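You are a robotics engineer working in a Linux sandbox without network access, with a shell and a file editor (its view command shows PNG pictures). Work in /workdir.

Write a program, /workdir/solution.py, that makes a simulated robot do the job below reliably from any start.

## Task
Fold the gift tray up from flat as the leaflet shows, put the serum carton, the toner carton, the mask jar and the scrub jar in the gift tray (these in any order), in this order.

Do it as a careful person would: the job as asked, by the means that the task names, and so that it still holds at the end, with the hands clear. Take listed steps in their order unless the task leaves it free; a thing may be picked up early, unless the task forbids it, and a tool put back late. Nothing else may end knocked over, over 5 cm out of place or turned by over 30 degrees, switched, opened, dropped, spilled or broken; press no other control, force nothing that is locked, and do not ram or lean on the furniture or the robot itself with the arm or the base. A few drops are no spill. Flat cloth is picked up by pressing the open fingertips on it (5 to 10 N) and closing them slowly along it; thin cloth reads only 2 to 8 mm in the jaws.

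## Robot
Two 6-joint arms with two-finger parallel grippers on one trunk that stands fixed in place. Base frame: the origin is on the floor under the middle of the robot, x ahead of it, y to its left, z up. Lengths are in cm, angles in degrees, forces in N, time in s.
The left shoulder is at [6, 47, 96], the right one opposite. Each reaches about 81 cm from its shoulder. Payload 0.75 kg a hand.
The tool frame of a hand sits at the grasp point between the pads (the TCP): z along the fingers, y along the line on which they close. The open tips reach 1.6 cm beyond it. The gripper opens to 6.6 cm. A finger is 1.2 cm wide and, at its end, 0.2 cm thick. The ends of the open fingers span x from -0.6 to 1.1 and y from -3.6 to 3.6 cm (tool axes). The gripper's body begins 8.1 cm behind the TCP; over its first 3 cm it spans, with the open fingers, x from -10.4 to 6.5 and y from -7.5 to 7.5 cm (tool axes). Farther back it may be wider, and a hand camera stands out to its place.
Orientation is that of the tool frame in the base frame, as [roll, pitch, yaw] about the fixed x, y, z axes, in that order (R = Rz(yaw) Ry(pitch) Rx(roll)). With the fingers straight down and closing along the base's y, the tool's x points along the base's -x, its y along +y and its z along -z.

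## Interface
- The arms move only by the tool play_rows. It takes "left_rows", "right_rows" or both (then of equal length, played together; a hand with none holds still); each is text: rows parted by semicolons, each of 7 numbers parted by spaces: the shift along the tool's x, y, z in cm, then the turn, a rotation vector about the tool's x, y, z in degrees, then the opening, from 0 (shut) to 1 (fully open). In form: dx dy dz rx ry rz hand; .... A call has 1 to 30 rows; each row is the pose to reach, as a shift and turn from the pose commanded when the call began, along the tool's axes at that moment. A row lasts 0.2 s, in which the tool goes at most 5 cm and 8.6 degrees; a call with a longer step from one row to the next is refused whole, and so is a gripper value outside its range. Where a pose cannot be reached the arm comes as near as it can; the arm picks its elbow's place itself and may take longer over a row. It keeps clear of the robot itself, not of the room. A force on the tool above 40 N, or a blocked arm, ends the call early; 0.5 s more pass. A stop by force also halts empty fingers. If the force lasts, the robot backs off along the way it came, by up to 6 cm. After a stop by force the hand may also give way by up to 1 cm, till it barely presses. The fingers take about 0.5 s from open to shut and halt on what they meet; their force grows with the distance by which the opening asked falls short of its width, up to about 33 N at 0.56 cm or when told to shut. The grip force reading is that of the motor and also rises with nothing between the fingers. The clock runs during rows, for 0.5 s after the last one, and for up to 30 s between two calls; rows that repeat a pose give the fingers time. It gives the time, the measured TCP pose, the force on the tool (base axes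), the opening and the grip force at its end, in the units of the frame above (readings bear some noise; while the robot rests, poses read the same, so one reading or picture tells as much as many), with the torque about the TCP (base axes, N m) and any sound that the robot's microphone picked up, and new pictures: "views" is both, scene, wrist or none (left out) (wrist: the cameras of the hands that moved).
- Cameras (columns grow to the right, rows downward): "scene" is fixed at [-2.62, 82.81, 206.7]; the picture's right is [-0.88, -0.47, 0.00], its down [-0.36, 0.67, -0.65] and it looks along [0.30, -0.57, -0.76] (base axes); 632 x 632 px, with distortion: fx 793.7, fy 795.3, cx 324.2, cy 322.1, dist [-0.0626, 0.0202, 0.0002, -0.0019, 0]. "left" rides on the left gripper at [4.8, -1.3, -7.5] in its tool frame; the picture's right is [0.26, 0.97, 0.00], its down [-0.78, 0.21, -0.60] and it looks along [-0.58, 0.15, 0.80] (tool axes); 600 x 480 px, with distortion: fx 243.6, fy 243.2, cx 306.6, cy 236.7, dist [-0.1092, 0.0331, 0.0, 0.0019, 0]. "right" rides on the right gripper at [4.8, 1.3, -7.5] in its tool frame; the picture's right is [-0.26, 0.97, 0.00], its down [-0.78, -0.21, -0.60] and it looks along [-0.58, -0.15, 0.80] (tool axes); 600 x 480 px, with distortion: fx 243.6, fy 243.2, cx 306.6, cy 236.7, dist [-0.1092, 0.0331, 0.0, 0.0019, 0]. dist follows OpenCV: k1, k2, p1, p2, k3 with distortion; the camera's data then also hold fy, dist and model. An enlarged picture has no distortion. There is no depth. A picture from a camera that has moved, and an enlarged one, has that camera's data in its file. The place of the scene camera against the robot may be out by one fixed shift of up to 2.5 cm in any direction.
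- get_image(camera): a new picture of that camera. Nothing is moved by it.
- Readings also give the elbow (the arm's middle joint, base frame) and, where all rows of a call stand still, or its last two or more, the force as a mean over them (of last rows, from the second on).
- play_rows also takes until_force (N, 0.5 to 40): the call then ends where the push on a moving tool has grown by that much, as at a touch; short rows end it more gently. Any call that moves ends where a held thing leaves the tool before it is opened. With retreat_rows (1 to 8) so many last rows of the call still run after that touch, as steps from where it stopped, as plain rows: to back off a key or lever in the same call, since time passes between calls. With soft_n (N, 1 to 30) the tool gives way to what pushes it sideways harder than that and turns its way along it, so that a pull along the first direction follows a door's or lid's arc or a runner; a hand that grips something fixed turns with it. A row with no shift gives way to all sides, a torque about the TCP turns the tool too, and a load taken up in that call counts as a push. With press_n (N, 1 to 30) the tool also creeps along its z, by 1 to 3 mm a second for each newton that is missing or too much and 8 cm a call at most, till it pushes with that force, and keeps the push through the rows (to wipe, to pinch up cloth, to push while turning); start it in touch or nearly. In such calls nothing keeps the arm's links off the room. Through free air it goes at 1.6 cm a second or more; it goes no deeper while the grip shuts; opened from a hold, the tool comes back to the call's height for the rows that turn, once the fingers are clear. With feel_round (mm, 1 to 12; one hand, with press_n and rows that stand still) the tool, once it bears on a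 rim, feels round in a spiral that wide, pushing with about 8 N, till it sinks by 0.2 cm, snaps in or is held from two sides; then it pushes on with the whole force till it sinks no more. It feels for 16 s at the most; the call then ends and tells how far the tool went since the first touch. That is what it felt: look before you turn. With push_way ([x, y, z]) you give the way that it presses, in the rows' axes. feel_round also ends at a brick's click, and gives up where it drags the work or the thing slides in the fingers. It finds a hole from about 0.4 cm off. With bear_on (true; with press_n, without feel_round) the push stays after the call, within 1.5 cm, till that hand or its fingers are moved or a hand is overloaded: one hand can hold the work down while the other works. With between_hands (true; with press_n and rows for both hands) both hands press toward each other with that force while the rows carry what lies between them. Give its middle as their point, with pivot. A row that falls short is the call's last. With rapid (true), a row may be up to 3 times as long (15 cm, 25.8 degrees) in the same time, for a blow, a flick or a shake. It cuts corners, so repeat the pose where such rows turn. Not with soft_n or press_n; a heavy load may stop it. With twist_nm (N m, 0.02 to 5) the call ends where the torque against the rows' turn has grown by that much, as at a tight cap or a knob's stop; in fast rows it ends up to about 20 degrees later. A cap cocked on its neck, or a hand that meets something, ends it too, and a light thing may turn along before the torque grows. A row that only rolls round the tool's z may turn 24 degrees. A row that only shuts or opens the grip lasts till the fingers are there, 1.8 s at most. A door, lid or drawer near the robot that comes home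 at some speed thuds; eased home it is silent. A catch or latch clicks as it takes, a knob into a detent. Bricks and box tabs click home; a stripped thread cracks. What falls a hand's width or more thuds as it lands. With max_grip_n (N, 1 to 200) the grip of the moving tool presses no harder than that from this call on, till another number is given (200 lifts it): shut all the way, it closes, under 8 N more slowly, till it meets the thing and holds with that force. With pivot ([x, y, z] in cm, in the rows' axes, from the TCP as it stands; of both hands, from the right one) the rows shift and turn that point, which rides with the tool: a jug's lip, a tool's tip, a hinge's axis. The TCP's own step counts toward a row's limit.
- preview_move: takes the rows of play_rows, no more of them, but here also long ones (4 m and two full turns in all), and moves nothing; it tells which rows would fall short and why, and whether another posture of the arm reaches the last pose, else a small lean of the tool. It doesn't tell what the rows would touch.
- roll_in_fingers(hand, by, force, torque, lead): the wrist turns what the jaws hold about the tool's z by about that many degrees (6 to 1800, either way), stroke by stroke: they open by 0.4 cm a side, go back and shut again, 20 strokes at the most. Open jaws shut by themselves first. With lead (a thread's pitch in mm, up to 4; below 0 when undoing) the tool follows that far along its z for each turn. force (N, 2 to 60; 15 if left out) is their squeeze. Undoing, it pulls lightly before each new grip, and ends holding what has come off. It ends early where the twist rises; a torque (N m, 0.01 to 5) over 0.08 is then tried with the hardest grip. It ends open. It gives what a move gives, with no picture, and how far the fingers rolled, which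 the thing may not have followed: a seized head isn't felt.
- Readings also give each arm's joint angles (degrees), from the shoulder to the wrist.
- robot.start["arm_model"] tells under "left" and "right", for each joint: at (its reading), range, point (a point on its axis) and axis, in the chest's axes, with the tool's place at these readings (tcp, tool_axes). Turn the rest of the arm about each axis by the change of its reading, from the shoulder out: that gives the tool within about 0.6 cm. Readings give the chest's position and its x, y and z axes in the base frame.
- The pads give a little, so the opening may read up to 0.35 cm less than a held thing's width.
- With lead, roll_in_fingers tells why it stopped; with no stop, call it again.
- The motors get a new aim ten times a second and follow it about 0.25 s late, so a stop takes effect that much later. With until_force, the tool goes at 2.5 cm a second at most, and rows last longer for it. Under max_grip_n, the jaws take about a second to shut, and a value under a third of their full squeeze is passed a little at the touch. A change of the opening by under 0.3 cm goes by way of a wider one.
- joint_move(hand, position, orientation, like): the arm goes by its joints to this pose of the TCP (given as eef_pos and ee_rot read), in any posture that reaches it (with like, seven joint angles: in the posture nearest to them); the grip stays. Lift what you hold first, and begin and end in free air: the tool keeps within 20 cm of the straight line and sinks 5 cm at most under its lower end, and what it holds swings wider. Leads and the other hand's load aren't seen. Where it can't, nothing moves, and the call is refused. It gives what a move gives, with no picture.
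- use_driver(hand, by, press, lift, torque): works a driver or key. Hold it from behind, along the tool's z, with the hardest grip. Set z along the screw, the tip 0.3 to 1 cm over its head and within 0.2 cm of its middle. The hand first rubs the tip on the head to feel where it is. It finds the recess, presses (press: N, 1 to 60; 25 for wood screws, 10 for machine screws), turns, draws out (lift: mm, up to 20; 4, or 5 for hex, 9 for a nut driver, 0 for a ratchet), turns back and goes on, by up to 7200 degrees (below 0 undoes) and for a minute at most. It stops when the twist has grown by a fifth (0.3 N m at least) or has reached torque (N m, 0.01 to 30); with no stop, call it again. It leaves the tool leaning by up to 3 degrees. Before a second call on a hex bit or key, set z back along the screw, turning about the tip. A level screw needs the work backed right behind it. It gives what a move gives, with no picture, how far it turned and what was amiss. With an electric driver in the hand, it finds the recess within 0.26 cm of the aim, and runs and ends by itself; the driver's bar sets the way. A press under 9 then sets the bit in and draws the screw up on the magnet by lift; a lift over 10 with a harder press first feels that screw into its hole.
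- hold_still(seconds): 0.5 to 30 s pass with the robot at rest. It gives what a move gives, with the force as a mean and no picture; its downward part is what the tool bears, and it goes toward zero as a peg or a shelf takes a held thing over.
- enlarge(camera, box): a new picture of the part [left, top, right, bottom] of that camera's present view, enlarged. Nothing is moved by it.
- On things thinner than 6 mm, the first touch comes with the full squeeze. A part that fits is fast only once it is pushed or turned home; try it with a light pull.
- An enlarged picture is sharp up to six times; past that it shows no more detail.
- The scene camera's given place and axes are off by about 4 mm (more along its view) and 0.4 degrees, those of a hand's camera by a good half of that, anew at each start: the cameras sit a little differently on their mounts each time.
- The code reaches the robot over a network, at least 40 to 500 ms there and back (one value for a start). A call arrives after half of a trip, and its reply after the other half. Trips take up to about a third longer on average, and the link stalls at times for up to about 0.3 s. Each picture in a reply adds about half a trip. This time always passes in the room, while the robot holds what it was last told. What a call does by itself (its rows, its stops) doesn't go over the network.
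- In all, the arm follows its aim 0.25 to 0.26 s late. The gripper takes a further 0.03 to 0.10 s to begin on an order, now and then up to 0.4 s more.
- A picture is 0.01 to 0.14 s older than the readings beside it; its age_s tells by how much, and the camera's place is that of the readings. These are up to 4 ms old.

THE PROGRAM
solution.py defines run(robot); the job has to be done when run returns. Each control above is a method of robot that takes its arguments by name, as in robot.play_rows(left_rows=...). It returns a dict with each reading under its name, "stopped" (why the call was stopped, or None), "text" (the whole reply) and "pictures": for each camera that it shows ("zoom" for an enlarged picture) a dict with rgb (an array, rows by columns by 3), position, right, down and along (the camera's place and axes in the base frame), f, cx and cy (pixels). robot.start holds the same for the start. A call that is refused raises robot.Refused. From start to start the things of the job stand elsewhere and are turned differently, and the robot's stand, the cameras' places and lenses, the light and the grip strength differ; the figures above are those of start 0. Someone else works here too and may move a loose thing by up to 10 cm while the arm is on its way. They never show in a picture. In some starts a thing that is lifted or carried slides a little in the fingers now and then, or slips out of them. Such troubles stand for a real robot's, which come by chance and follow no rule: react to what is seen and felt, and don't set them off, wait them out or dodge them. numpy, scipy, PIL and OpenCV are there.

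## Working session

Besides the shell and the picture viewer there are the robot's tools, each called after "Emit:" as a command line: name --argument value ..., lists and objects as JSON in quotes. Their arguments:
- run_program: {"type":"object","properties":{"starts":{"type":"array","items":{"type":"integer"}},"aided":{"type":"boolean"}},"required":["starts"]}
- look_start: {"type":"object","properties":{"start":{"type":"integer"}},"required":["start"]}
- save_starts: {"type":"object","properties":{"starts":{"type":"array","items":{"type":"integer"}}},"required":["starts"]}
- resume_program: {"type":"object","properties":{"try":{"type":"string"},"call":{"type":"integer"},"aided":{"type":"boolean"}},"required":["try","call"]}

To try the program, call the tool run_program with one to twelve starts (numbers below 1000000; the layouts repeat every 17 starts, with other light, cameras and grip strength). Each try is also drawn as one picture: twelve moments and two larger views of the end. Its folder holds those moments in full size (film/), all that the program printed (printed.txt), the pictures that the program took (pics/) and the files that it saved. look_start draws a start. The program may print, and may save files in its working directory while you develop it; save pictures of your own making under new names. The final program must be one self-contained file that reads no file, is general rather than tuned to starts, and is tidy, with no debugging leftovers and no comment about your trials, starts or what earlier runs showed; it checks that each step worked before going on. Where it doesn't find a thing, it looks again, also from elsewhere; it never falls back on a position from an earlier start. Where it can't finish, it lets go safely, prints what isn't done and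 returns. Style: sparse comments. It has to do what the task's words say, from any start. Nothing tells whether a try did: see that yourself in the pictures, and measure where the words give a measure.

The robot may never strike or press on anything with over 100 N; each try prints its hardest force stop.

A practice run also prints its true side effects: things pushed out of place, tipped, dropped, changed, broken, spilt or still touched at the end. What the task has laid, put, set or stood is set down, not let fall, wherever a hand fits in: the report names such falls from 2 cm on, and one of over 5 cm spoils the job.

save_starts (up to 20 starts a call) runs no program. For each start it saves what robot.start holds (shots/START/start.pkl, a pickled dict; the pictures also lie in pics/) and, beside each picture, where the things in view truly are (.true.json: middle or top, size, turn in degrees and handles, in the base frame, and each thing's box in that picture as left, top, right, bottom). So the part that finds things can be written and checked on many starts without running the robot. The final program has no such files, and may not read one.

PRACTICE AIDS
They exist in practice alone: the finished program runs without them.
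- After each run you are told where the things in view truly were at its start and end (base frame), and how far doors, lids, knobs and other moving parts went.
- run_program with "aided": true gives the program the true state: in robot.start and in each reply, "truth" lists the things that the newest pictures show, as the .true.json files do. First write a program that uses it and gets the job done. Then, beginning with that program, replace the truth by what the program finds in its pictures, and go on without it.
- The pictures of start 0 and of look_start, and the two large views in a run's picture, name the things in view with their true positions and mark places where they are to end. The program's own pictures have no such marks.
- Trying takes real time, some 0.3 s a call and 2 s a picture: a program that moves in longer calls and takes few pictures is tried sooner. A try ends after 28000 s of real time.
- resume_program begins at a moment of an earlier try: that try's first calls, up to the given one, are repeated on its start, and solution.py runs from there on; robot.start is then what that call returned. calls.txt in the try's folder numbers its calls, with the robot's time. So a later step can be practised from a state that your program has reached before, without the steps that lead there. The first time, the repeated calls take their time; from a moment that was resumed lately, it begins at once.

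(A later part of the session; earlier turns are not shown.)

```bash
cd /workdir; cat src/c_fold.py
```

```text
# ---------------------------------------------------------------- folding

class Folder:
    """The folding moves. Places are in the tray's frame: u to the back, v to the left, z above the board."""

    def at(self, u, v, z):
        return self.tray.origin + self.tray.axes @ [u, v, z]

    def local(self, point):
        return self.tray.axes.T @ (point - self.tray.origin)

    def posture(self, side, lean, pitch=0, spin=90):
        """Leaning toward the hand's own side, pitched to the back; the jaws close along u (spin 90) or v (0)."""
        return self.tray.axes @ Rx(-side * lean) @ Ry(pitch) @ Rz(-side * spin) @ DOWN

    def tip(self, u, v, z, R, gap=0, finger=0, push=(0, 0, 0), rows=1):
        return tip(self.at(u, v, z), R, gap, finger, self.tray.axes @ push, rows)

    def go(self, side, ways, step=3.5, **options):
        self.rig.move({side: ways}, step, **options)

    def choose(self, side, make, options):
        """The first option whose waypoints the hand reaches clear of the goods, else the clearest it reaches."""
        best, best_room = None, -np.inf
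        for option in options:
            ways = make(*option)
            if self.rig.hands[side].reaches(ways):
                room = self.room(ways)
                if room > best_room:
                    best, best_room = option, room
                if room > 0.6:
                    break
        if best is None:
            raise Trouble(f'the {SIDES[side]} hand cannot reach its work')
        return best

    def touch(self, side, make, level, finger=0):
        """Lowers a fingertip along make(z, push) until it bears on something; returns the height found."""
        hand = self.rig.hands[side]
        for depth in np.arange(0.2, 2.3, 0.5):
            self.go(side, [make(level - depth, (0, 0, -3))], 0.7)
            if hand.force[2] > 7:
                break
        return self.local(hand.tip(finger))[2]

    def hold(self, side, u, v, lean, pitch=0, force=18, height=8, spin=90, aside=0):
        """Presses the card onto the board with shut fingers, which also tells how high they truly are."""
        def make(lean, pitch):
            R = self.posture(side, lean, pitch, spin)
            return [self.tip(u + aside, v, height, R), self.tip(u + aside, v, 2.5, R), self.tip(u, v, -1.6, R)]

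        ways = make(*self.choose(side, make, [(lean + a, pitch - b) for a, b in ((0, 0), (0, 10), (5, 20), (8, 30))]))
        hand, R = self.rig.hands[side], ways[0].R
        self.go(side, ways[:2])
        found = self.touch(side, lambda z, push: self.tip(u, v, z, R, push=push), CARD)
        hand.offset[2] = np.clip(hand.offset[2] + found - CARD, -1.2, 1.2)
        self.go(side, [self.tip(u, v, CARD + 0.3, R, push=(0, 0, -3)), self.tip(u, v, CARD - 0.1, R, push=(0, 0, -force), rows=2)])

    def let_go(self, side, height=8):
        hand = self.rig.hands[side]
        R = hand.pose(hand.goal)[1]
        u, v, z = self.local(hand.tip())
        self.go(side, [self.tip(u, v, z, R, hand.gap), self.tip(u, v, max(z, height), R, hand.gap)])

    def start_long_walls(self):
        """With the back wall held down, lifts the blank by its front edge, takes the front wall in the jaws
        and bends it as the base comes down, so that both long creases take a set."""
        holder = RIGHT if self.tray.origin[1] < 0 else LEFT
        side, v = -holder, np.clip(-self.tray.origin[1], -7, 7)
        self.hold(holder, HALF_WIDTH + 3.3, v + holder, 30, 0, spin=0, height=4)
        self.outcomes = [{('wall', FRONT): 42, ('wall', BACK): 20}]
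        hand, v, edge, reach = self.rig.hands[side], v + 3 * side, -HALF_WIDTH - WALL, HALF_WIDTH * 2 + WALL

        def finger(u, z, push=(0, 0, 0), slope=8):
            # Against the flat card the lowest corner of the fingertip leads, or it would ride over the edge.
            return self.tip(u, v, z, self.posture(side, 20, -slope, 122 if slope == 8 else 90), OPEN, -side, push)

        def feel(u, level):
            self.go(side, [finger(u, 9), finger(u, 2)])
            return self.touch(side, lambda z, push: finger(u, z, push), level, -side)

        def arc(angle, force, below=0, slope=8):
            return finger(edge + reach * (1 - cos(angle)) + below * sin(slope), floor + reach * sin(angle) - below * cos(slope),
                          (force * cos(angle), 0, min(1.5, angle / 2 - 0.5) - force * sin(angle)), slope)

        def jaws(base, wall, gap, rows=1):
            u, z = HALF_WIDTH * (1 - 2 * cos(base)) - 2.2 * cos(wall), 0.15 + 2 * HALF_WIDTH * sin(base) + 2.2 * sin(wall)
            return self.tip(u, v, z, self.posture(side, 20, wall - 90), gap, rows=rows)

        if self.tray.angle['wall', FRONT] > 65:
            self.go(side, [self.tip(-HALF_WIDTH, v, 9, self.posture(side, 20), 4), jaws(0, 90, 4), jaws(0, 90, 0, 6)], 2)
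            self.go(side, [jaws(base, 90 - base / 2.7, 0) for base in range(6, 55, 6)], 1)
        else:
            card = feel(-4.5, CARD)
            self.go(side, [finger(-4.5, 4)])
            for force in 6, 8, 7:
                # Where the blank overhangs the board, the finger must not sink beside the table's edge.
                floor = max(feel(edge - 1.4, card - CARD), card - 0.55)
                self.go(side, [finger(u, floor - 0.1, (push, 0, -1.5)) for u, push in
                               ((edge - 1.4, 0), (edge - 1, 0), (edge + 0.2, force / 2), (edge + 0.2, force))], 0.7)
                edge = np.clip(self.local(hand.tip(-side))[0], edge - 0.4, edge + 1)
                self.go(side, [arc(a, force) for a in (0, 1, 2, 3, 4.5, 6, 8, 10)], 1)
                if hand.force[0] > -3.5:
                    continue
                self.go(side, [arc(a, force) for a in range(14, 39, 4)], 1.2)
                self.go(side, [arc(a, 3) for a in range(38, 20, -4)] + [finger(edge - 1.2, 4.5), finger(edge - 1, floor + 0.25, slope=15)], 1.6)
                self.go(side, [arc(9, 4, 2.8, 15)] + [arc(a, 4, 2.8, np.interp(a, [10, 40], [15, 20])) for a in range(14, 55, 4)], 0.9)
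                self.go(side, [jaws(54, 70, 0, 6), jaws(54, 70, 0, 4)])
                if hand.width > 0.12:
                    break
            else:
                raise Trouble('the front edge of the blank does not come up')
        self.go(side, [jaws(b, w, 0) for b, w in ((50, 80), (42, 92), (32, 104), (20, 115))], 1)
        self.go(side, [jaws(22, 90, 0), jaws(24, 72, 0), jaws(24, 72, 4, 4)], 1)
        self.go(side, [self.tip(-8.5, v, 14, self.posture(side, 20, -15), 4)])
        self.let_go(holder, 6)
        self.sprung = Counter({FRONT: 2, BACK: 2})

    def plow(self, side, wall, v, angle, lean, slope=15):
        """Carries the raised edge of a long wall up on the pad of the outer finger and pushes the wall over."""
        hand, finger = self.rig.hands[side], wall * side
        R = self.posture(side, lean, wall * slope)

        def way(u, z, push=(0, 0)):
            return self.tip(wall * u, v, z, R, OPEN, finger, (-wall * push[0], 0, push[1]))

        start = max(0.15, WALL * sin(angle) - 1.5)
        ways = []
        for a in np.arange(angle, 90 - slope, 6):
            below = min(1.5, WALL * sin(a) - start + 0.15, 0.8 + (a - angle) / 40 + start)
            z = 0.15 + WALL * sin(a) - below
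            lift = 0 if a == angle else np.interp(a, [10, 50], [4, 0])
            ways.append(way(HALF_WIDTH + WALL * cos(a) - below * np.tan(np.radians(slope)), z, (np.interp(a, [12, 30], [7, 4]), lift)))
        for a in range(85, 116, 10):
            ways.append(way(HALF_WIDTH + 3.6 * cos(a) + 0.15, 0.15 + 3.6 * sin(a), (4 * sin(a), 4 * cos(a))))
        return ways, [way(7.5, 3.8), way(11.8, 3.8), way(11.8, 7)]

    def crease(self, side, wall, v):
        """Presses a half raised long wall nearly flat onto the base, so that it stands upright when let go."""
        def make(lean, pitch):
            R = self.posture(side, lean, wall * pitch)

            def on(a, force, rows=1):
                r = np.interp(a, [80, 130], [3.3, 4.2])
                return self.tip(wall * (HALF_WIDTH + r * cos(a) + 0.2 * sin(a)), v, 0.15 + r * sin(a) - 0.2 * cos(a), R,
                                push=(-wall * force * sin(a), 0, force * cos(a)), rows=rows)

            return ([self.tip(wall * 12.8, v, 7, R), self.tip(wall * 12.8, v, 1.6, R)] + [on(a, 4) for a in range(30, 141, 10)]
                    + [on(150, 12), on(157, 22), on(157, 22, 20)] + [on(a, 0) for a in (140, 120, 100, 80)] + [self.tip(wall * 9, v, 8, R)])

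        ways = make(*self.choose(side, make, [(27, 12), (22, 12), (28, 5), (35, 0)]))
        self.go(side, ways[:2])
        self.go(side, ways[2:-5], 1)
        self.go(side, ways[-5:], 1.6)

    def lies_flat(self, wall):
        """A low wall looks much the same at any angle, so it counts as raised for two tries after its crease was started."""
        return self.tray.angle['wall', wall] < 30 and self.sprung[wall] <= 0

    def fold_wall(self, wall):
        if self.lies_flat(wall):
            return self.start_long_walls()
        self.sprung[wall] -= 1
        angle = 15 if wall == BACK else max(15, self.tray.angle['wall', wall])
        self.outcomes = [raised(wall), {('wall', wall): 55}]
        side = wall * (RIGHT if self.tray.origin[1] < 0 else LEFT)
        edge = HALF_WIDTH + WALL * cos(angle)

        def make(v, lean):
            ways, back = self.plow(side, wall, v, angle, lean)
            down = [self.tip(wall * (edge + 1.7), v, z, ways[0].R, OPEN, wall * side) for z in (7, 2.5, 0.2)]
            return down + ways + back

        v, lean = self.choose(side, make, [(side * v, lean) for v in (6, 9, 3, 0, 11, -3) for lean in (20, 30)])
        ways = make(v, lean)
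        self.hold(-side, -1.5 * wall, v - 8 * side, 30, -5 * wall)
        if angle < 38:
            self.go(side, ways[:2])
            self.go(side, ways[2:4], 0.8)
            self.go(side, ways[4:-3], 0.8)
            self.go(side, ways[-3:])
        self.crease(side, wall, v)
        self.let_go(-side)

    def fold_ear(self, side, wall):
        """Sweeps an ear round its crease with the inner finger and pinches it against its wall."""
        def make(lean, pitch):
            R, slant = self.posture(side, lean, pitch), np.tan(np.radians(pitch))

            def sweep(u, v, gap, z=1.6, more=0):
                return self.tip(wall * u + slant * (z - 3), side * v, z, self.posture(side, lean + more, pitch), gap, -wall * side)

            def pinch(gap, rows):
                return self.tip(wall * HALF_WIDTH + slant * 1.8, side * 8, 1.8, R, gap, rows=rows)

            return [sweep(11.2, 9.5, 0, 7), sweep(11.2, 9.5, 0),
                    sweep(11.2, 13.5, 0), sweep(9.9, 15.5, 0), sweep(7.2, 16.3, 2), sweep(4.7, 15.5, 5),
                    sweep(3.2, 13.1, 6.2), sweep(3.1, 11, 6.1), sweep(3.6, 9, 5), sweep(4.4, 8, 3.8),
                    pinch(2.4, 1), pinch(2, 2), pinch(2, 1),
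                    sweep(4.4, 8, 3.7), sweep(3.2, 7, 5, 2, 3), sweep(3, 5.5, 5.5, 4, 7), sweep(3.4, 7, 6, 7.5, 7), sweep(3.4, 12, 6, 10)]

        self.outcomes = [{('ear', side, wall): 90}]
        ways = make(*self.choose(side, make, [(20, 0), (25, -5), (30, -10), (35, -15), (35, -25)]))
        self.go(side, ways[:1])
        self.hold(-side, wall * 5.75, -side * 7.7, 20, force=13, height=9, aside=-wall * 1.2)
        self.go(side, ways[1:2])
        self.go(side, ways[2:6], 1)
        self.go(side, ways[6:10], 1)
        self.go(side, ways[10:13], 1)
        self.go(side, ways[13:], 1.2)
        self.let_go(-side, 9)

    def end_way(self, side, v, z, lean, gap, finger, push=(0, 0), rows=1, pitch=0):
        """A fingertip over the tray's middle line, with the jaws closing along it; push is inward and upward."""
        return self.tip(0, side * v, z, self.posture(side, lean, pitch, 0), gap, finger * side, (0, -side * push[0], push[1]), rows)

    def start_flap(self, side):
        """Takes an ear in the jaws and tips the tray over that end, so that the board bends the flap."""
        def make(wall, lean):
            pivot = self.at(0, side * HALF_LENGTH, 0)
            grip = self.tip(wall * 4.3, side * 12.35, 1.8, self.posture(side, lean, 0, 0))

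            def tipped(angle, force=5, rows=1):
                Q = self.tray.axes @ Rx(-side * angle) @ self.tray.axes.T
                return Way(pivot + Q @ (grip.p - pivot), Q @ grip.R, 0, -force * UP, rows=rows)

            return ([Way(grip.p + z * UP, grip.R, 4) for z in (6, 0)] + [tipped(0, 0, 5)]
                    + [tipped(a) for a in np.linspace(4, 48 - lean, 12)] + [tipped(48 - lean, rows=5)]
                    + [tipped(a, 3) for a in np.linspace(48 - lean, 0, 10)] + [Way(grip.p, grip.R, 2, rows=4), Way(grip.p + 8 * UP, grip.R, 2)])

        ways = make(*self.choose(side, make, [(FRONT, 0), (BACK, 0), (FRONT, 5)]))
        self.rig.move({side: ways[:1], -side: [self.tip(0, -side * 28, 20, self.posture(-side, 15))]})
        self.go(side, ways[1:3], 2)
        self.go(side, ways[3:16])
        self.go(side, ways[16:-2])
        self.go(side, ways[-2:])

    def square_wall(self, side, wall):
        """Nudges a long wall upright."""
        def make(lean, pitch):
            R = self.posture(side, lean, wall * pitch)
            return [self.tip(wall * u, side * 8, z, R, push=(-wall * force, 0, 0)) for u, z, force in
                    ((10, 6.5, 0), (10, 4, 0), (7.4, 4, 2), (7.4, 4, 2), (10, 4, 0), (10, 6.5, 0))]

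        ways = make(*self.choose(side, make, [(20, 15), (25, 8), (30, 0), (35, -10)]))
        self.go(side, ways[:2])
        self.go(side, ways[2:4], 0.7)
        self.go(side, ways[4:], 2)

    def raise_flap(self, side):
        """Carries the flap's edge up on the pad of the outer finger and bends the flap over the ears."""
        def way(v, z, lean=30, push=(0, 0), rows=1):
            return self.end_way(side, v, z, lean, OPEN, 1, push, rows)

        def over(a, rows=1):
            # The fingertip draws away from the crease as it presses, or the next crease would give instead.
            r = 1.5 + a / 600
            return way(HALF_LENGTH - r * sin(a) + 0.15 * cos(a), 5.3 + r * cos(a) + 0.15 * sin(a), 30,
                       (6.5 * cos(a) + 1.3 * sin(a), 1.3 * cos(a) - 6.5 * sin(a)), rows)

        def on(a):
            r = np.interp(a, [0, 10, 25, 60], [reach, reach - 0.5, min(reach - 0.8, 8.6), 6.6])
            squeeze = np.interp(a, [0, 30, 50], [3, 2, 0])
            return way(HALF_LENGTH + r * cos(a) + 0.2 * sin(a), 0.15 + r * sin(a), 30,
                       (squeeze * cos(a) + 1.5 * sin(a), 1.5 * cos(a) - squeeze * sin(a)))

        v, z = self.tray.flap_edge(side)
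        reach = v - z * np.tan(np.radians(30)) - HALF_LENGTH
        self.go(side, [way(max(v, 22) + 1.2, 12), way(max(v, 22) + 1.2, 2)])
        self.go(side, [way(max(v, 22) + 1.2, 0.1), way(HALF_LENGTH + reach, 0.1, 30, (3, 0))], 0.7)
        self.go(side, [on(a) for a in range(3, 31, 3)], 0.6)
        self.go(side, [on(a) for a in range(35, 86, 5)], 0.8)
        self.go(side, [over(a) for a in range(0, 106, 15)] + [over(105, 6)], 0.4)
        self.go(side, [way(11, 6.3), way(12.5, 7.8), way(16, 8), way(20, 9), way(21, 12)], 1.2)

    def roll_over(self, side):
        """Turns the inner panel down between the jaws and works its two tabs into their slots."""
        def inner(v, z, lean, gap, push=(0, 0), rows=1):
            return self.end_way(side, v, z, lean, gap, -1, push, rows, pitch)

        def straddle(v, z, lean, push, rows=1, squeeze=0):
            gap = (12.7 - v) / cos(lean) if lean > 0 else (12.7 - v) * cos(lean) + (5.3 - z) * sin(lean)
            return inner(v, z, lean, max(0, gap - squeeze), push, rows)

        def outer(a, force):
            return self.end_way(side, HALF_LENGTH + 4 * cos(a) + 0.15, 0.15 + 4 * sin(a), 38, OPEN, 1, (force * sin(a), force * cos(a)))

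        def height():
            return self.local(hand.tip(-side))[2]

        hand = self.rig.hands[side]
        pitch, = self.choose(side, lambda pitch: [self.end_way(side, 8.5, z, -4, 3.6, -1, pitch=pitch) for z in (0.3, 9)],
                             [(0,), (-6,), (-12,), (-18,)])
        if self.tray.angle['top', side] + self.tray.angle['inner', side] < 80:
            start = max(self.tray.flap_edge(side)[0], HALF_LENGTH + WALL * cos(self.tray.angle['outer', side]), 16.2) + 1.8
            self.go(side, [inner(start, 13, 22, 3), inner(start, 5.8, 22, 3)])
            self.go(side, [inner(16, 6, 22, 5), inner(12.7, 6.9, 22, OPEN, (1, 0))], 1)
            self.go(side, [inner(11, 6.8, 22, OPEN, (1, -1)), inner(9.6, 6.3, 22, OPEN, (1, -1)), inner(8.8, 5.7, 22, OPEN, (1, -1))], 0.6)
        else:
            self.go(side, [self.end_way(side, v, z, 38, OPEN, 1) for v, z in ((20, 11), (20, 5), (18, 2.5))])
            self.go(side, [outer(a, 3) for a in range(35, 91, 11)], 0.6)
        self.go(side, [straddle(8.7, 5.4, 22, (3, -3), 3), straddle(8.7, 4.5, 16, (3, -3)), straddle(8.9, 3.7, 8, (3, -3)),
                       straddle(9.2, 2.8, 2, (3, -3)), straddle(9.7, 2.2, 0, (3, -3))], 0.4)
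        miss = side * self.local(hand.tip(side))[1] - 12.85
        self.tray = Tray(self.at(0, side * np.clip(miss, -0.8, 0.8), 0), self.tray.yaw, self.tray.angle)
        for v, z in (10.05, 1.25), (10.05, 1), (9.75, 0.8):
            # Squeezed too high up, the tabs dig into the base; too far past its edge, the panel buckles upward.
            self.go(side, [straddle(v, height(), -2, (2, 0), 2), straddle(v, z, -2, (2, -3), 2)], 0.4)
            z = height()
            self.go(side, [straddle(v, z, -2, (2, 0), 2), straddle(10.7, z - 0.1, -2, (1, 0), 2, 0.3),
                           straddle(11.3, z - 0.15, -2, (1, 0), 2, 0.4), straddle(11.8, z - 0.15, -2, (1, 0), 3, 0.7)], 0.4)
            for lean in 6, 13, 20:
                # A roll of the shut jaws draws the panel up and frees the tabs.
                if hand.width > 1.8:
                    self.go(side, [self.end_way(side, 12.4, z, lean, 0, 1, (0, -2), 4, pitch)])
            if hand.width < 1.8:
                break
        for grip, lean, z, force in (9, 0, 0.5, 15), (11, 0, 0.5, 17), (30, 12, 1.4, 10), (13, 0, 0.5, 20):
            # The jaws draw the panel down, by sliding along the wall or by rolling back.
            if hand.width > 1.8 or hand.clicks >= 2:
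                break
            self.go(side, [inner(11.75, height(), -1, 1, rows=3), inner(11.75, 1.7, lean, 1, rows=3)])
            self.go(side, [inner(12.25, 1.7, lean, 0, rows=7)], max_grip_n=grip)
            self.go(side, [inner(12.25, z, -lean / 4, 0, (0, -force), 6)])
        z = max(0.8, height())
        self.go(side, [inner(11.6, z, 0, max(1.3, hand.width), rows=3), inner(8.6, z + 0.2, 0, OPEN, rows=4), inner(8.6, 9, 0, OPEN)], max_grip_n=200)

    def seat_tabs(self, side):
        """Presses on the top of a closed end wall, which drives its tabs home."""
        def make(pitch, v=11.7):
            R = self.posture(side, -4, pitch)
            return [self.tip(0, side * v, z, R, push=(0, 0, -force)) for z, force in ((9, 0), (6.5, 0), (5.2, 3), (5.2, 15), (9, 0))]

        pitch, = self.choose(side, make, [(0,), (-8,), (-16,), (-24,)])
        for v in 11.7, 12.4, 11:
            ways = make(pitch, v)
            self.go(side, ways[:2])
            self.go(side, ways[2:4], 0.5)
            borne = self.local(self.rig.hands[side].tip())[2] > 4.7
            self.go(side, ways[4:])
            if borne:
                return self.seated.add(side)

    def pull(self, distance):
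        """Draws the blank toward the robot, and square to it, by the back edges of its two flaps."""
        def way(side, u, z, push=0):
            return self.tip(u, side * 21, z, self.posture(side, 20, -12, 75), push=(0, 0, -push))

        self.rig.move({side: [way(side, 8.4, 8), way(side, 8.4, 2)] for side in SIDES})
        floor = {side: self.touch(side, lambda z, push: way(side, 8.4, z, 3), 0) for side in SIDES}
        skew = 21 * sin(self.tray.yaw)
        self.rig.move({side: [way(side, 6.8, floor[side], 3), way(side, 6.8 - distance + side * skew, floor[side], 3)] for side in SIDES}, 0.8)
        self.rig.move({side: [way(side, 7.8 - distance + side * skew, z) for z in (0.5, 8)] for side in SIDES})
        self.tray = Tray(self.at(-distance, 0, 0), 0)
        self.calibrate()

    def drag(self, home):
        """Takes the front wall in the jaws and slides the tray to another place."""
        side, Q = LEFT if self.tray.origin[1] > 0 else RIGHT, home.axes @ self.tray.axes.T

        def make(v, lean):
            grip = self.tip(-HALF_WIDTH, v, 2, self.posture(side, lean))
            there, R = home.origin + Q @ (grip.p - self.tray.origin), Q @ grip.R
            return [Way(grip.p + 7 * UP, grip.R, 4), Way(grip.p, grip.R, 4), Way(grip.p, grip.R, 0, rows=6), Way(grip.p + UP / 2, grip.R, 0),
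                    Way(there + UP / 2, R, 0, rows=6), Way(there, R, 0), Way(there, R, 3, rows=4), Way(there + 7 * UP, R, 3)]

        ways = make(*self.choose(side, make, [(v, lean) for v in (0, 4, -4, 8, -8) for lean in (10, 20, 30)]))
        self.stand_by(-side)
        self.go(side, ways[:1])
        self.go(side, ways[1:], 1)
        self.note_tray(home.bent(self.tray.angle))

    def square_walls(self, side):
        """Leaves the other hand holding the tray down."""
        self.rig.move({-side: [self.tip(0, -side * 12, 13, self.posture(-side, 15, 0, 0))],
                       side: [self.tip(0, side * 14, 13, self.posture(side, 20))]})
        self.hold(-side, 0, -side * 5, 20, spin=0, height=9)
        for wall in FRONT, BACK:
            self.square_wall(side, wall)

    def fold_end(self, side):
        """Gives a flat end flap its first bend, or rolls a bent one over the ears and into its slots."""
        outer, top, _ = (self.tray.angle[hinge] for hinge in FLAPS[side])
        self.seated.discard(side)
        if not self.tray.closed(side):
            self.rig.hands[side].clicks = 0
        if outer < 6:
            if not self.tray.closed(-side):
                self.square_walls(side)
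                self.let_go(-side, 9)
                self.let_go(side, 9)
                self.look()
            self.outcomes = flap_shapes(side)[3:]
            return self.start_flap(side)
        self.outcomes = flap_shapes(side)
        self.square_walls(side)
        if outer + top < 65:
            self.raise_flap(side)
            self.peek(side)
            if self.tray.angle['outer', side] + self.tray.angle['top', side] < 65:
                raise Trouble(f'the {SIDES[side]} flap did not come up')
        self.roll_over(side)
        self.let_go(-side, 9)
```

```bash
cd /workdir; cat src/e_see.py
```

```text
# ---------------------------------------------------------------- seeing

# Tints are log R/G and log B/G, counted from those of the blue board; the third number is a tolerance.
PINK = np.array([0.48, -0.12])
COLOURS = {'board': (0, 0, 0.1), 'serum carton': (-0.11, -0.38, 0.13), 'toner carton': (0.3, 0.08, 0.11),
           'mask jar': (0.19, -0.22, 0.06), 'scrub jar': (0.31, -0.85, 0.3)}
SPREAD = np.array([3, 3, 0.02, 6] + [{'wall': 10, 'ear': 10, 'outer': 12, 'top': 4, 'inner': 6}[hinge[0]] for hinge in HINGES])


def tints(rgb):
    image = cv2.GaussianBlur(rgb.astype(np.float32), (0, 0), 1) + 4
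    return np.log(image[..., ::2] / image[..., 1:2]), image.mean(axis=2)


def board_colour(rgb):
    """The tint and brightness of the board, found as the partner of the card's tint."""
    tint, light = tints(rgb)
    lit = light > 30
    counts = cv2.GaussianBlur(np.histogram2d(*tint[lit].T, bins=80, range=[(-0.8, 0.8)] * 2)[0], (0, 0), 1.5)
    pairs = counts[:56, 6:] * counts[24:, :-6]
    guess = 0.02 * np.add(np.unravel_index(pairs.argmax(), pairs.shape), (0, 6)) - 0.79
    board = lit & (np.linalg.norm(tint - guess, axis=2) < 0.1)
    return np.median(tint[board], axis=0), np.median(light[board])


def pick(image, pixels, outside=0):
    x, y = np.moveaxis(np.round(np.clip(pixels, -9, 9999)).astype(int), -1, 0)
    inside = (x >= 0) & (y >= 0) & (x < image.shape[1]) & (y < image.shape[0])
    return np.where(inside, image[y * inside, x * inside], outside)


def border(mask, beside, count=350):
    """Pixels on the border between a mask and what lies beside it, with their outward normals."""
    soft = cv2.GaussianBlur(mask.astype(np.float32), (0, 0), 2)
    y, x = np.nonzero(mask & ~cv2.erode(mask.astype(np.uint8), np.ones((3, 3))).astype(bool))
    normals = -np.c_[cv2.Sobel(soft, -1, 1, 0)[y, x], cv2.Sobel(soft, -1, 0, 1)[y, x]]
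    normals /= np.linalg.norm(normals, axis=1, keepdims=True) + 1e-6
    pixels = np.c_[x, y] + 0.4 * normals
    good = np.nonzero(pick(beside, pixels + 4 * normals, False) & pick(beside, pixels + 6 * normals, False))[0]
    good = good[::len(good) // count + 1]
    return pixels[good], normals[good]


class View:
    """A picture and its camera. The camera's error is a turn about the pivot and a shift; slack is how unsure it is."""

    def __init__(self, picture, board, pivot, error, slack):
        self.position, self.pivot = np.array(picture['position']), pivot
        self.axes = np.array([picture['right'], picture['down'], picture['along']])
        self.f = np.array([picture['f'], picture.get('fy', picture['f'])])
        self.middle = np.array([picture['cx'], picture['cy']])
        self.dist = np.array(picture.get('dist', np.zeros(5)))
        self.prior = self.error = np.array(error, float)
        self.slack = np.repeat(slack, 3)
        tint, light = tints(picture['rgb'])
        self.tint, self.light, self.unlike = tint - board[0], light / board[1], {}
        self.rgb = picture['rgb'].astype(np.float32) + 8
        pink, aside = np.moveaxis(self.tint @ np.array([PINK, PINK[::-1] * [-1, 1]]).T / (PINK @ PINK), -1, 0)
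        self.card = (pink > 0.68) & (abs(aside) < 0.32) & (self.light > 0.42)
        self.clear = ((pink < 0.2) & (self.light > 0.42)) | ((pink < 0.55) & (self.light > 0.95))
        self.border = border(self.card, self.clear)
        self.patches = cv2.connectedComponents(self.card.astype(np.uint8))[1]

    def pose(self, error=None):
        error = self.error if error is None else error
        Q = rotation(error[:3])
        return self.pivot + Q @ (self.position - self.pivot) + error[3:], self.axes @ Q.T

    def project(self, points, error=None):
        position, axes = self.pose(error)
        x, y, z = np.moveaxis((points - position) @ axes.T, -1, 0)
        x, y = x / np.maximum(z, 1), y / np.maximum(z, 1)
        k1, k2, p1, p2 = self.dist[:4]
        r = x * x + y * y
        k = 1 + k1 * r + k2 * r * r + 2 * (p1 * y + p2 * x)
        return self.middle + self.f * np.stack([x * k + p2 * r, y * k + p1 * r], axis=-1)

    def off_colour(self, name, points):
        """How far the picture at these points is from a thing's colour, in tolerances; nan where it is too dark to tell."""
        if name not in self.unlike:
            off = np.linalg.norm(cv2.GaussianBlur(self.tint, (0, 0), 1) - COLOURS[name][:2], axis=2) / COLOURS[name][2]
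            self.unlike[name] = np.where(self.light > 0.45, off, np.nan)
        return pick(self.unlike[name], self.project(points), np.nan)

    def paint(self, polygons):
        mask = np.zeros(self.light.shape, np.uint8)
        for polygon in polygons:
            cv2.fillPoly(mask, [np.round(np.clip(polygon, -3000, 3000) * 4).astype(np.int32)], 1, shift=2)
        return mask.astype(bool)


def rim_spots():
    """Spots round the rim of every panel: their panels' numbers and their places on them."""
    rims = []
    for shape in SHAPES:
        edges = zip(shape, np.roll(shape, -1, axis=0))
        rims.append(np.vstack([np.linspace(a, b, int(np.linalg.norm(b - a) / 0.5) + 1, endpoint=False) for a, b in edges]))
    return np.concatenate([[number] * len(rim) for number, rim in enumerate(rims)]), np.vstack(rims)


RIM_PANELS, RIM_SPOTS = rim_spots()
RIM_RINGS = [np.nonzero(RIM_PANELS == number)[0] for number in range(len(SHAPES))]


def outline(view, points):
    """Of the rim's points, those on the card's outline in a view: their numbers, pixels and outward normals."""
    pixels = view.project(points)
    normals = np.zeros_like(pixels)
    for ring in RIM_RINGS:
        along = np.roll(pixels[ring], -1, axis=0) - pixels[ring]
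        across = along[:, ::-1] * [1, -1]
        normals[ring] = across * np.sign((across * pixels[ring]).sum()) / (np.linalg.norm(along, axis=1, keepdims=True) + 1e-6)
    covered = view.paint(pixels[ring] for ring in RIM_RINGS)
    free = np.nonzero(~pick(covered, pixels + 2.5 * normals, True))[0]
    return free, pixels[free], normals[free]


def fit_tray(views, guess, spread, blur=14):
    """Bends and shifts the tray, and corrects the cameras, until its outline lies on the card's in all views."""
    def rim(vector):
        return Tray.of(vector).place(RIM_PANELS, RIM_SPOTS)

    size = len(spread)
    prior = np.concatenate([guess.vector()] + [view.prior for view in views])
    slack = np.concatenate([spread] + [view.slack for view in views])
    state = prior.copy()
    for blur in np.geomspace(blur, 2, 12):
        points = rim(state[:size])
        nudged = [rim(state[:size] + step) for step in 0.05 * np.eye(size)]
        H, g = np.diag(slack ** -2.0), (prior - state) / slack ** 2
        for at, view in zip(range(size, len(state), 6), views):
            view.error, (seen, seen_normals) = state[at:at + 6].copy(), view.border
            numbers, pixels, normals = outline(view, points)
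            if len(numbers) == 0 or len(seen) == 0:
                continue
            distance, nearest = cKDTree(np.c_[pixels, 2 * blur * normals]).query(np.c_[seen, 2 * blur * seen_normals])
            numbers, pixels, normals = numbers[nearest], pixels[nearest], normals[nearest]
            moved = [view.project(other[numbers]) for other in nudged]
            moved += [view.project(points[numbers], view.error + step) for step in 0.05 * np.eye(6)]
            J = np.zeros((len(seen), len(state)))
            J[:, [*range(size), *range(at, at + 6)]] = ((np.array(moved) - pixels) * normals).sum(axis=2).T / 0.05
            miss = ((seen - pixels) * normals).sum(axis=1)
            weight = (distance < 3 * blur + 3) / (1 + (miss / blur) ** 2) ** 2 / (4 + blur) ** 2
            H, g = H + J.T * weight @ J, g + J.T @ (weight * miss)
        state += np.linalg.solve(H, g)
    return Tray.of(state[:size])


def misfit(views, tray):
    """The share of the card's area in the views that the tray's outline gets wrong."""
    points, wrong, total = tray.place(RIM_PANELS, RIM_SPOTS), 1000, 1000
    inside = tray.origin + grid((-7, 7), (-12, 12), (5,))[[0, 1, 3, 2]] @ tray.axes.T
    for view in views:
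        pixels = view.project(points)
        model = view.paint(pixels[ring] for ring in RIM_RINGS)
        stray = view.card & ~model & (np.bincount(view.patches[model], minlength=view.patches.max() + 1) > 200)[view.patches]
        missing = model & view.clear
        if tray.closed(LEFT) and tray.closed(RIGHT):
            missing &= ~view.paint([view.project(inside)])
        wrong += cv2.erode((stray | missing).astype(np.uint8), np.ones((3, 3))).sum()
        total += (model & view.card).sum()
    return wrong / total


def search_tray(views, tray, reach=14, heights=(0,)):
    """The place nearby at which most of the tray, bent as it is, lies on card in the views."""
    spots = tray.place(RIM_PANELS, RIM_SPOTS)[::8] - tray.origin
    origins = tray.origin + grid(*[np.arange(-reach, reach + 1, 1.4)] * 2, heights)
    swings = np.arange(-36, 37, 6)
    scores = np.array([sum(pick(view.card * 1 - view.clear, view.project(origins[:, None] + spots @ Rz(swing).T)).sum(axis=1)
                           for view in views) for swing in swings])
    i, j = np.unravel_index(scores.argmax(), scores.shape)
    return Tray(origins[j], tray.yaw + swings[i], tray.angle)


def other_shapes():
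    """Ways in which one part of the tray may be bent."""
    shapes = [{hinge: angle} for hinge in WALLS for angle in range(0, 91, 15)] + [raised(FRONT), raised(BACK)]
    shapes += [{ear: angle} for ear in EARS for angle in (-40, -20, 0, 25, 90)]
    return shapes + flap_shapes(LEFT) + flap_shapes(RIGHT)


def follow_tray(views, tray, outcomes, held=False):
    """The tray as the views show it, and its misfit, given where it was and how it may have been bent since.
    Unless the tray is held, the views are those of the scene, the left and the right camera."""
    def fitted(start):
        found = fit_tray(views, start, SPREAD * np.r_[[0.05 if held else 1] * 4, np.ones(len(HINGES))]).settled()
        return misfit(views, found), found, [view.error for view in views]

    guesses = [tray.bent(angles) for angles in (*outcomes, {})]
    fits = [fitted(guess) for guess in guesses]
    if not held and min(fit[0] for fit in fits) > 0.03:
        fits += [fitted(search_tray(views, guess)) for guess in guesses]
    wrong, tray, errors = fits[np.argmin([fit[0] for fit in fits] + 0.0005 * np.arange(len(fits)))]
    for _ in range(0 if held else 4):
        for view, error in zip(views, errors):
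            view.error = error
        other = min(map(tray.bent, other_shapes()), key=lambda other: misfit(views, other))
        if misfit(views, other) > wrong - 0.004:
            break
        wrong, tray, errors = fitted(other)
    for ear in EARS:
        if not held and tray.angle['wall', ear[2]] > 65 and tray.angle[ear] > 12 and tray.angle['outer', ear[1]] < 33:
            angle, contrast = ear_angle(views[ear[1]], tray, ear)
            if contrast > 0.12:
                tray.angle[ear] = angle
    return tray, wrong


def ear_angle(view, tray, ear):
    """The angle at which the ear's cut edge, with the light and dark dots of its flutes, shows best, and how well."""
    angles, spots = np.arange(-60, 131, 2.5), np.linspace((0.8, 4.73), (4.1, 4.52), 34)
    edges = np.array([tray.bent({ear: angle}).place(1 + HINGES.index(ear), spots) for angle in angles])
    light = np.log(pick(view.rgb[..., 1], view.project(edges), 1))
    score = np.convolve(np.median(abs(light[:, 3:] - light[:, :-3]), axis=1), np.ones(3) / 3, 'same')
    return angles[score.argmax()], score.max()


def match(view, thing, centres, yaw, margins):
    """For each centre, the share of the thing's outline at which its colour ends; a glancing view counts less."""
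    spots, normals = (part @ Rz(yaw).T for part in thing.rim())
    spots, half, shares = centres[:, None] + spots, UP * thing.size[2] / 2, 0
    facing = ((view.pose()[0] - spots) * normals).sum(axis=2) > 0
    for margin in margins:
        ends = []
        for rim in spots + half, spots - half:
            inside, outside = (view.off_colour(thing.name, rim + sign * margin * normals) for sign in (-1, 1))
            ends.append(np.nan_to_num(np.clip(2 * (outside - inside), 0, 1) * np.clip(3 - 2 * inside, 0, 1)))
        shares += np.maximum(ends[0], ends[1] * facing) / len(margins)
    score, sight = shares.mean(axis=1), view.position - centres
    if thing.round:
        # A stripe of the same colour has edges in one direction only.
        score = (score + shares.reshape(-1, 2, 4, 3).mean(axis=(1, 3)).min(axis=1)) / 2
    return score * np.interp(sight[:, 2] / np.linalg.norm(sight, axis=1), [0.45, 0.68], [0.3, 1])


def locate(views, thing, centres, yaws, level):
    """The thing as it best fits the views, starting from these centres, and its score in the best view.
    level gives the height of what a thing stands on."""
    def ranked(centres, yaws, margins):
        scores = np.array([[match(view, thing, centres, yaw, margins) for view in views] for yaw in yaws])
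        total = (scores ** 3).sum(axis=1)
        while total.max() >= 0:
            i, j = np.unravel_index(total.argmax(), total.shape)
            yield total[i, j], thing.moved(centres[j], yaws[i]), scores[i, :, j].max()
            total[:, np.linalg.norm(centres - centres[j], axis=1) < 5] = -1

    def refined(found):
        for step, swing, margins in (0.35, 4, [0.5, 1]), (0.12, 1.5, [0.2, 0.45, 0.8]):
            middle = np.r_[found.centre[:2], level(found) + thing.size[2] / 2]
            offsets = step * np.arange(-3, 4)
            turns = [0] if thing.round else swing * 10 / max(thing.size) * np.arange(-2, 3)
            total, found, score = next(ranked(middle + grid(offsets, offsets, [0]), found.yaw + np.array(turns), margins))
        return total, found, score

    top = centres + UP * thing.size[2] / 2
    centres = centres[np.any([view.off_colour(thing.name, top) < 1.5 for view in views], axis=0) | (thing.name == 'board')]
    if len(centres) == 0:
        return thing, 0
    peaks = islice(ranked(centres, [0] if thing.round else yaws, [1]), 6 if thing.round else 1)
    return max((refined(peak[1]) for peak in peaks), key=lambda fit: fit[0])[1:]


def sharpen(view, thing):
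    """The thing shifted so that the rim of its top also lies on sharp edges, which a gleam on it has not."""
    image = np.log(cv2.GaussianBlur(view.rgb, (0, 0), 1))
    slope = np.hypot(cv2.Sobel(image, -1, 1, 0), cv2.Sobel(image, -1, 0, 1)).max(axis=2)
    edges = cv2.GaussianBlur(np.minimum(slope / 0.35, 1), (0, 0), 1.5)
    top, height = thing.rim()[0] + UP * thing.size[2] / 2, thing.centre[2]
    for step, count, margins in (0.2, 11, [0.3, 0.7]), (0.1, 3, [0.15, 0.3, 0.6]):
        offsets, few = step * np.arange(-count, count + 1), step * np.arange(-4, 5)
        centres = thing.centre + grid(offsets, offsets, few if thing.round else [0])
        yaws = [0] if thing.round else thing.yaw + 15 * few
        scores = np.array([match(view, thing, centres, yaw, margins) - 0.08 * (centres[:, 2] - height) ** 2
                           + 0.7 * pick(edges, view.project(centres[:, None] + top @ Rz(yaw).T)).mean(axis=1) for yaw in yaws])
        i, j = np.unravel_index(scores.argmax(), scores.shape)
        thing = thing.moved(centres[j], yaws[i])
    return np.r_[thing.centre[:2], height], thing.yaw


class Eyes:
    def view(self, camera, around=None, half=28, slack=None):
        """A new picture of a hand's camera, or of the scene camera enlarged round a place."""
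        if camera == SCENE:
            wide = self.rig.robot.start['pictures']['scene']
            x, y, z = np.array([wide['right'], wide['down'], wide['along']]) @ (around - wide['position'])
            size = np.array(wide['rgb'].shape[1::-1]) - 1
            middle = np.clip([wide['cx'] + wide['f'] * x / z, wide['cy'] + wide['f'] * y / z], 0, size)
            box = np.clip([middle - wide['f'] * half / z, middle + wide['f'] * half / z], 0, size)
            picture = self.rig.call('enlarge', camera='scene', box=box.astype(int).ravel().tolist())['pictures']['zoom']
            pivot, slack = np.array(picture['position']), slack or (0.1, 0.15)
        else:
            picture = self.rig.call('get_image', camera=SIDES[camera])['pictures'][SIDES[camera]]
            pivot, slack = self.rig.hands[camera].p, slack or (0.5, 0.15)
        if camera not in self.colours:
            self.colours[camera] = board_colour(picture['rgb'])
        return View(picture, self.colours[camera], pivot, self.errors.get(camera, np.zeros(6)), slack)

    def look_from(self, u=0, v=17, z=20, lean=10, spin=90):
        ways = {side: self.tip(min(u, 50 - self.tray.origin[0]), side * v, z, self.posture(side, lean, 0, spin), OPEN) for side in SIDES}
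        self.rig.move({side: self.route(side, way) for side, way in ways.items()})
        if self.rig.adrift:
            self.rig.adrift = False
            for side, way in ways.items():
                self.rig.jump(side, way)
            self.rig.move({side: [way] for side, way in ways.items()})

    def calibrate(self):
        """Finds the flat blank and, from its outline, how the cameras truly stand; tells whether that worked."""
        self.look_from()
        views = [self.view(SCENE, self.tray.origin, 34, (0.4, 1.3))] + [self.view(side, slack=(3, 0.35)) for side in (LEFT, RIGHT)]
        for view, sag in zip(views, (0, 0.3, 0.3)):
            view.prior = np.r_[0, 0, 0, -sag * UP]
        tray = fit_tray(views, search_tray(views, self.tray, 16, (-3, 0, 3)), np.r_[3, 3, 2, 6, np.full(len(HINGES), 0.1)], 28)
        if misfit(views, tray) > 0.07:
            return False
        self.tray, self.errors = tray, {camera: view.error for camera, view in zip((SCENE, LEFT, RIGHT), views)}
        for side, hand in self.rig.hands.items():
            hand.skew = rotation(self.errors[side][:3])
        return True

    def find_blank(self):
        ahead = np.array(self.rig.robot.start['chest position']) + [44, 0, -21]
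        for shift in (0, 0, 0), (0, 14, 0), (0, -14, 0), (8, 0, 4):
            self.tray, self.colours = Tray(ahead + shift, 0), {}
            if self.calibrate() and self.calibrate():
                return
        raise GiveUp('the blank is not to be seen')

    def note_tray(self, tray):
        """What lies in the tray goes along with it and, if that is far, is looked for anew."""
        for thing in filter(self.tray.holds, self.goods):
            centre = tray.origin + tray.axes @ self.local(thing.centre)
            thing.centre, thing.seen = centre, thing.seen and np.linalg.norm(centre - thing.centre) < 0.8
        self.tray = tray

    def look(self):
        """Brings the tray's place and creases up to date; returns the views."""
        for pose in (), (3, 22, 23, 5), (-3, 14, 22, 15):
            self.look_from(*pose)
            views = [self.view(SCENE, self.at(0, 0, 2)), self.view(LEFT), self.view(RIGHT)]
            tray, wrong = follow_tray(views, self.tray, self.outcomes)
            if wrong < 0.09:
                self.note_tray(tray)
                self.outcomes = []
                return views
        raise GiveUp('the tray is not to be made out')

    def peek(self, side):
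        """Looks at one end flap while the other hand holds the tray."""
        self.go(side, [self.tip(0, side * 19, 16, self.posture(side, 15, 0, 0), OPEN)])
        views = [self.view(SCENE, self.at(0, 0, 2)), self.view(side, slack=(0.8, 0.25))]
        self.tray = follow_tray(views, self.tray, flap_shapes(side)[1:], held=True)[0]

    def level(self, thing):
        """The height of what a thing stands on: the tray's base, the board or the table."""
        if self.tray.holds(thing):
            return self.tray.origin[2] + CARD
        beside = self.board.distance(thing.outline() * [1, 1, 0] + self.board.centre * UP) > 0
        return self.tray.origin[2] - BOARD[2] * beside.mean()

    def spot(self, views, thing, around, reach, shunned=()):
        """The thing as it best fits the views within reach of a place, and its score."""
        centres = around * [1, 1, 0] + grid(*[np.arange(-r, r + 1) for r in reach], [self.tray.origin[2] + thing.size[2] / 2])
        for place in shunned:
            centres = centres[np.linalg.norm(centres - place, axis=1) > 8]
        return locate(views, thing, centres, np.arange(0, 180, 15), self.level)

    def survey(self, views):
        """Finds the goods whose places are in doubt, from as many places as it takes."""
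        for thing in self.goods:
            if not thing.seen and thing.centre is not None:
                found, score = self.spot(views, thing, thing.centre, (3, 3))
                thing.note(found, score, 0.4 if np.linalg.norm(found.centre - thing.centre) < 2 else 0.68)
        poses = (2, 36, 22, 0), (-6, 30, 21, 0, 0), (8, 30, 21, 0, 0), (0, 42, 24, 0, 30), (0, 14, 22, 5, 30)
        for pose, least in zip(poses, (0.68, 0.65, 0.61, 0.5, 0.38)):
            missing = [thing for thing in self.goods if not thing.seen]
            if not missing:
                break
            self.look_from(*pose)
            views = views + [view for side in SIDES for view in (self.view(SCENE, self.at(2, side * 26, 0)), self.view(side))]
            if self.board is None:
                centres = self.tray.origin + grid(range(-12, 13), range(-12, 13), [-BOARD[2] / 2])
                self.board = locate(views, Thing('board', BOARD), centres, range(-12, 13, 3), lambda _: self.tray.origin[2] - BOARD[2])[0]
            for thing in missing:
                thing.note(*self.spot(views, thing, self.board.centre, (23, 56), thing.missed if least < 0.6 else ()), least)

    def inspect(self, side, thing):
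        """Finds a thing anew from just above it, as the hand's readings count places."""
        view = self.view(side)
        view.error = view.error * [1, 1, 1, 0, 0, 1]
        found, score = self.spot([view], thing, thing.centre, (12, 12))
        # A white jar and a bit of white paper look alike, unless the jar was plain to see there before.
        before = thing.score if np.linalg.norm(found.centre - thing.centre) < 3 else 0
        thing.note(found, score, 0.56 if thing.round and before < 0.6 else 0.38)
        thing.score = before
        if not thing.seen:
            thing.missed, thing.centre = thing.missed + [thing.centre], None
            raise Trouble(f'the {thing.name} is not where it was')
        thing.centre, thing.yaw = sharpen(view, thing)
```

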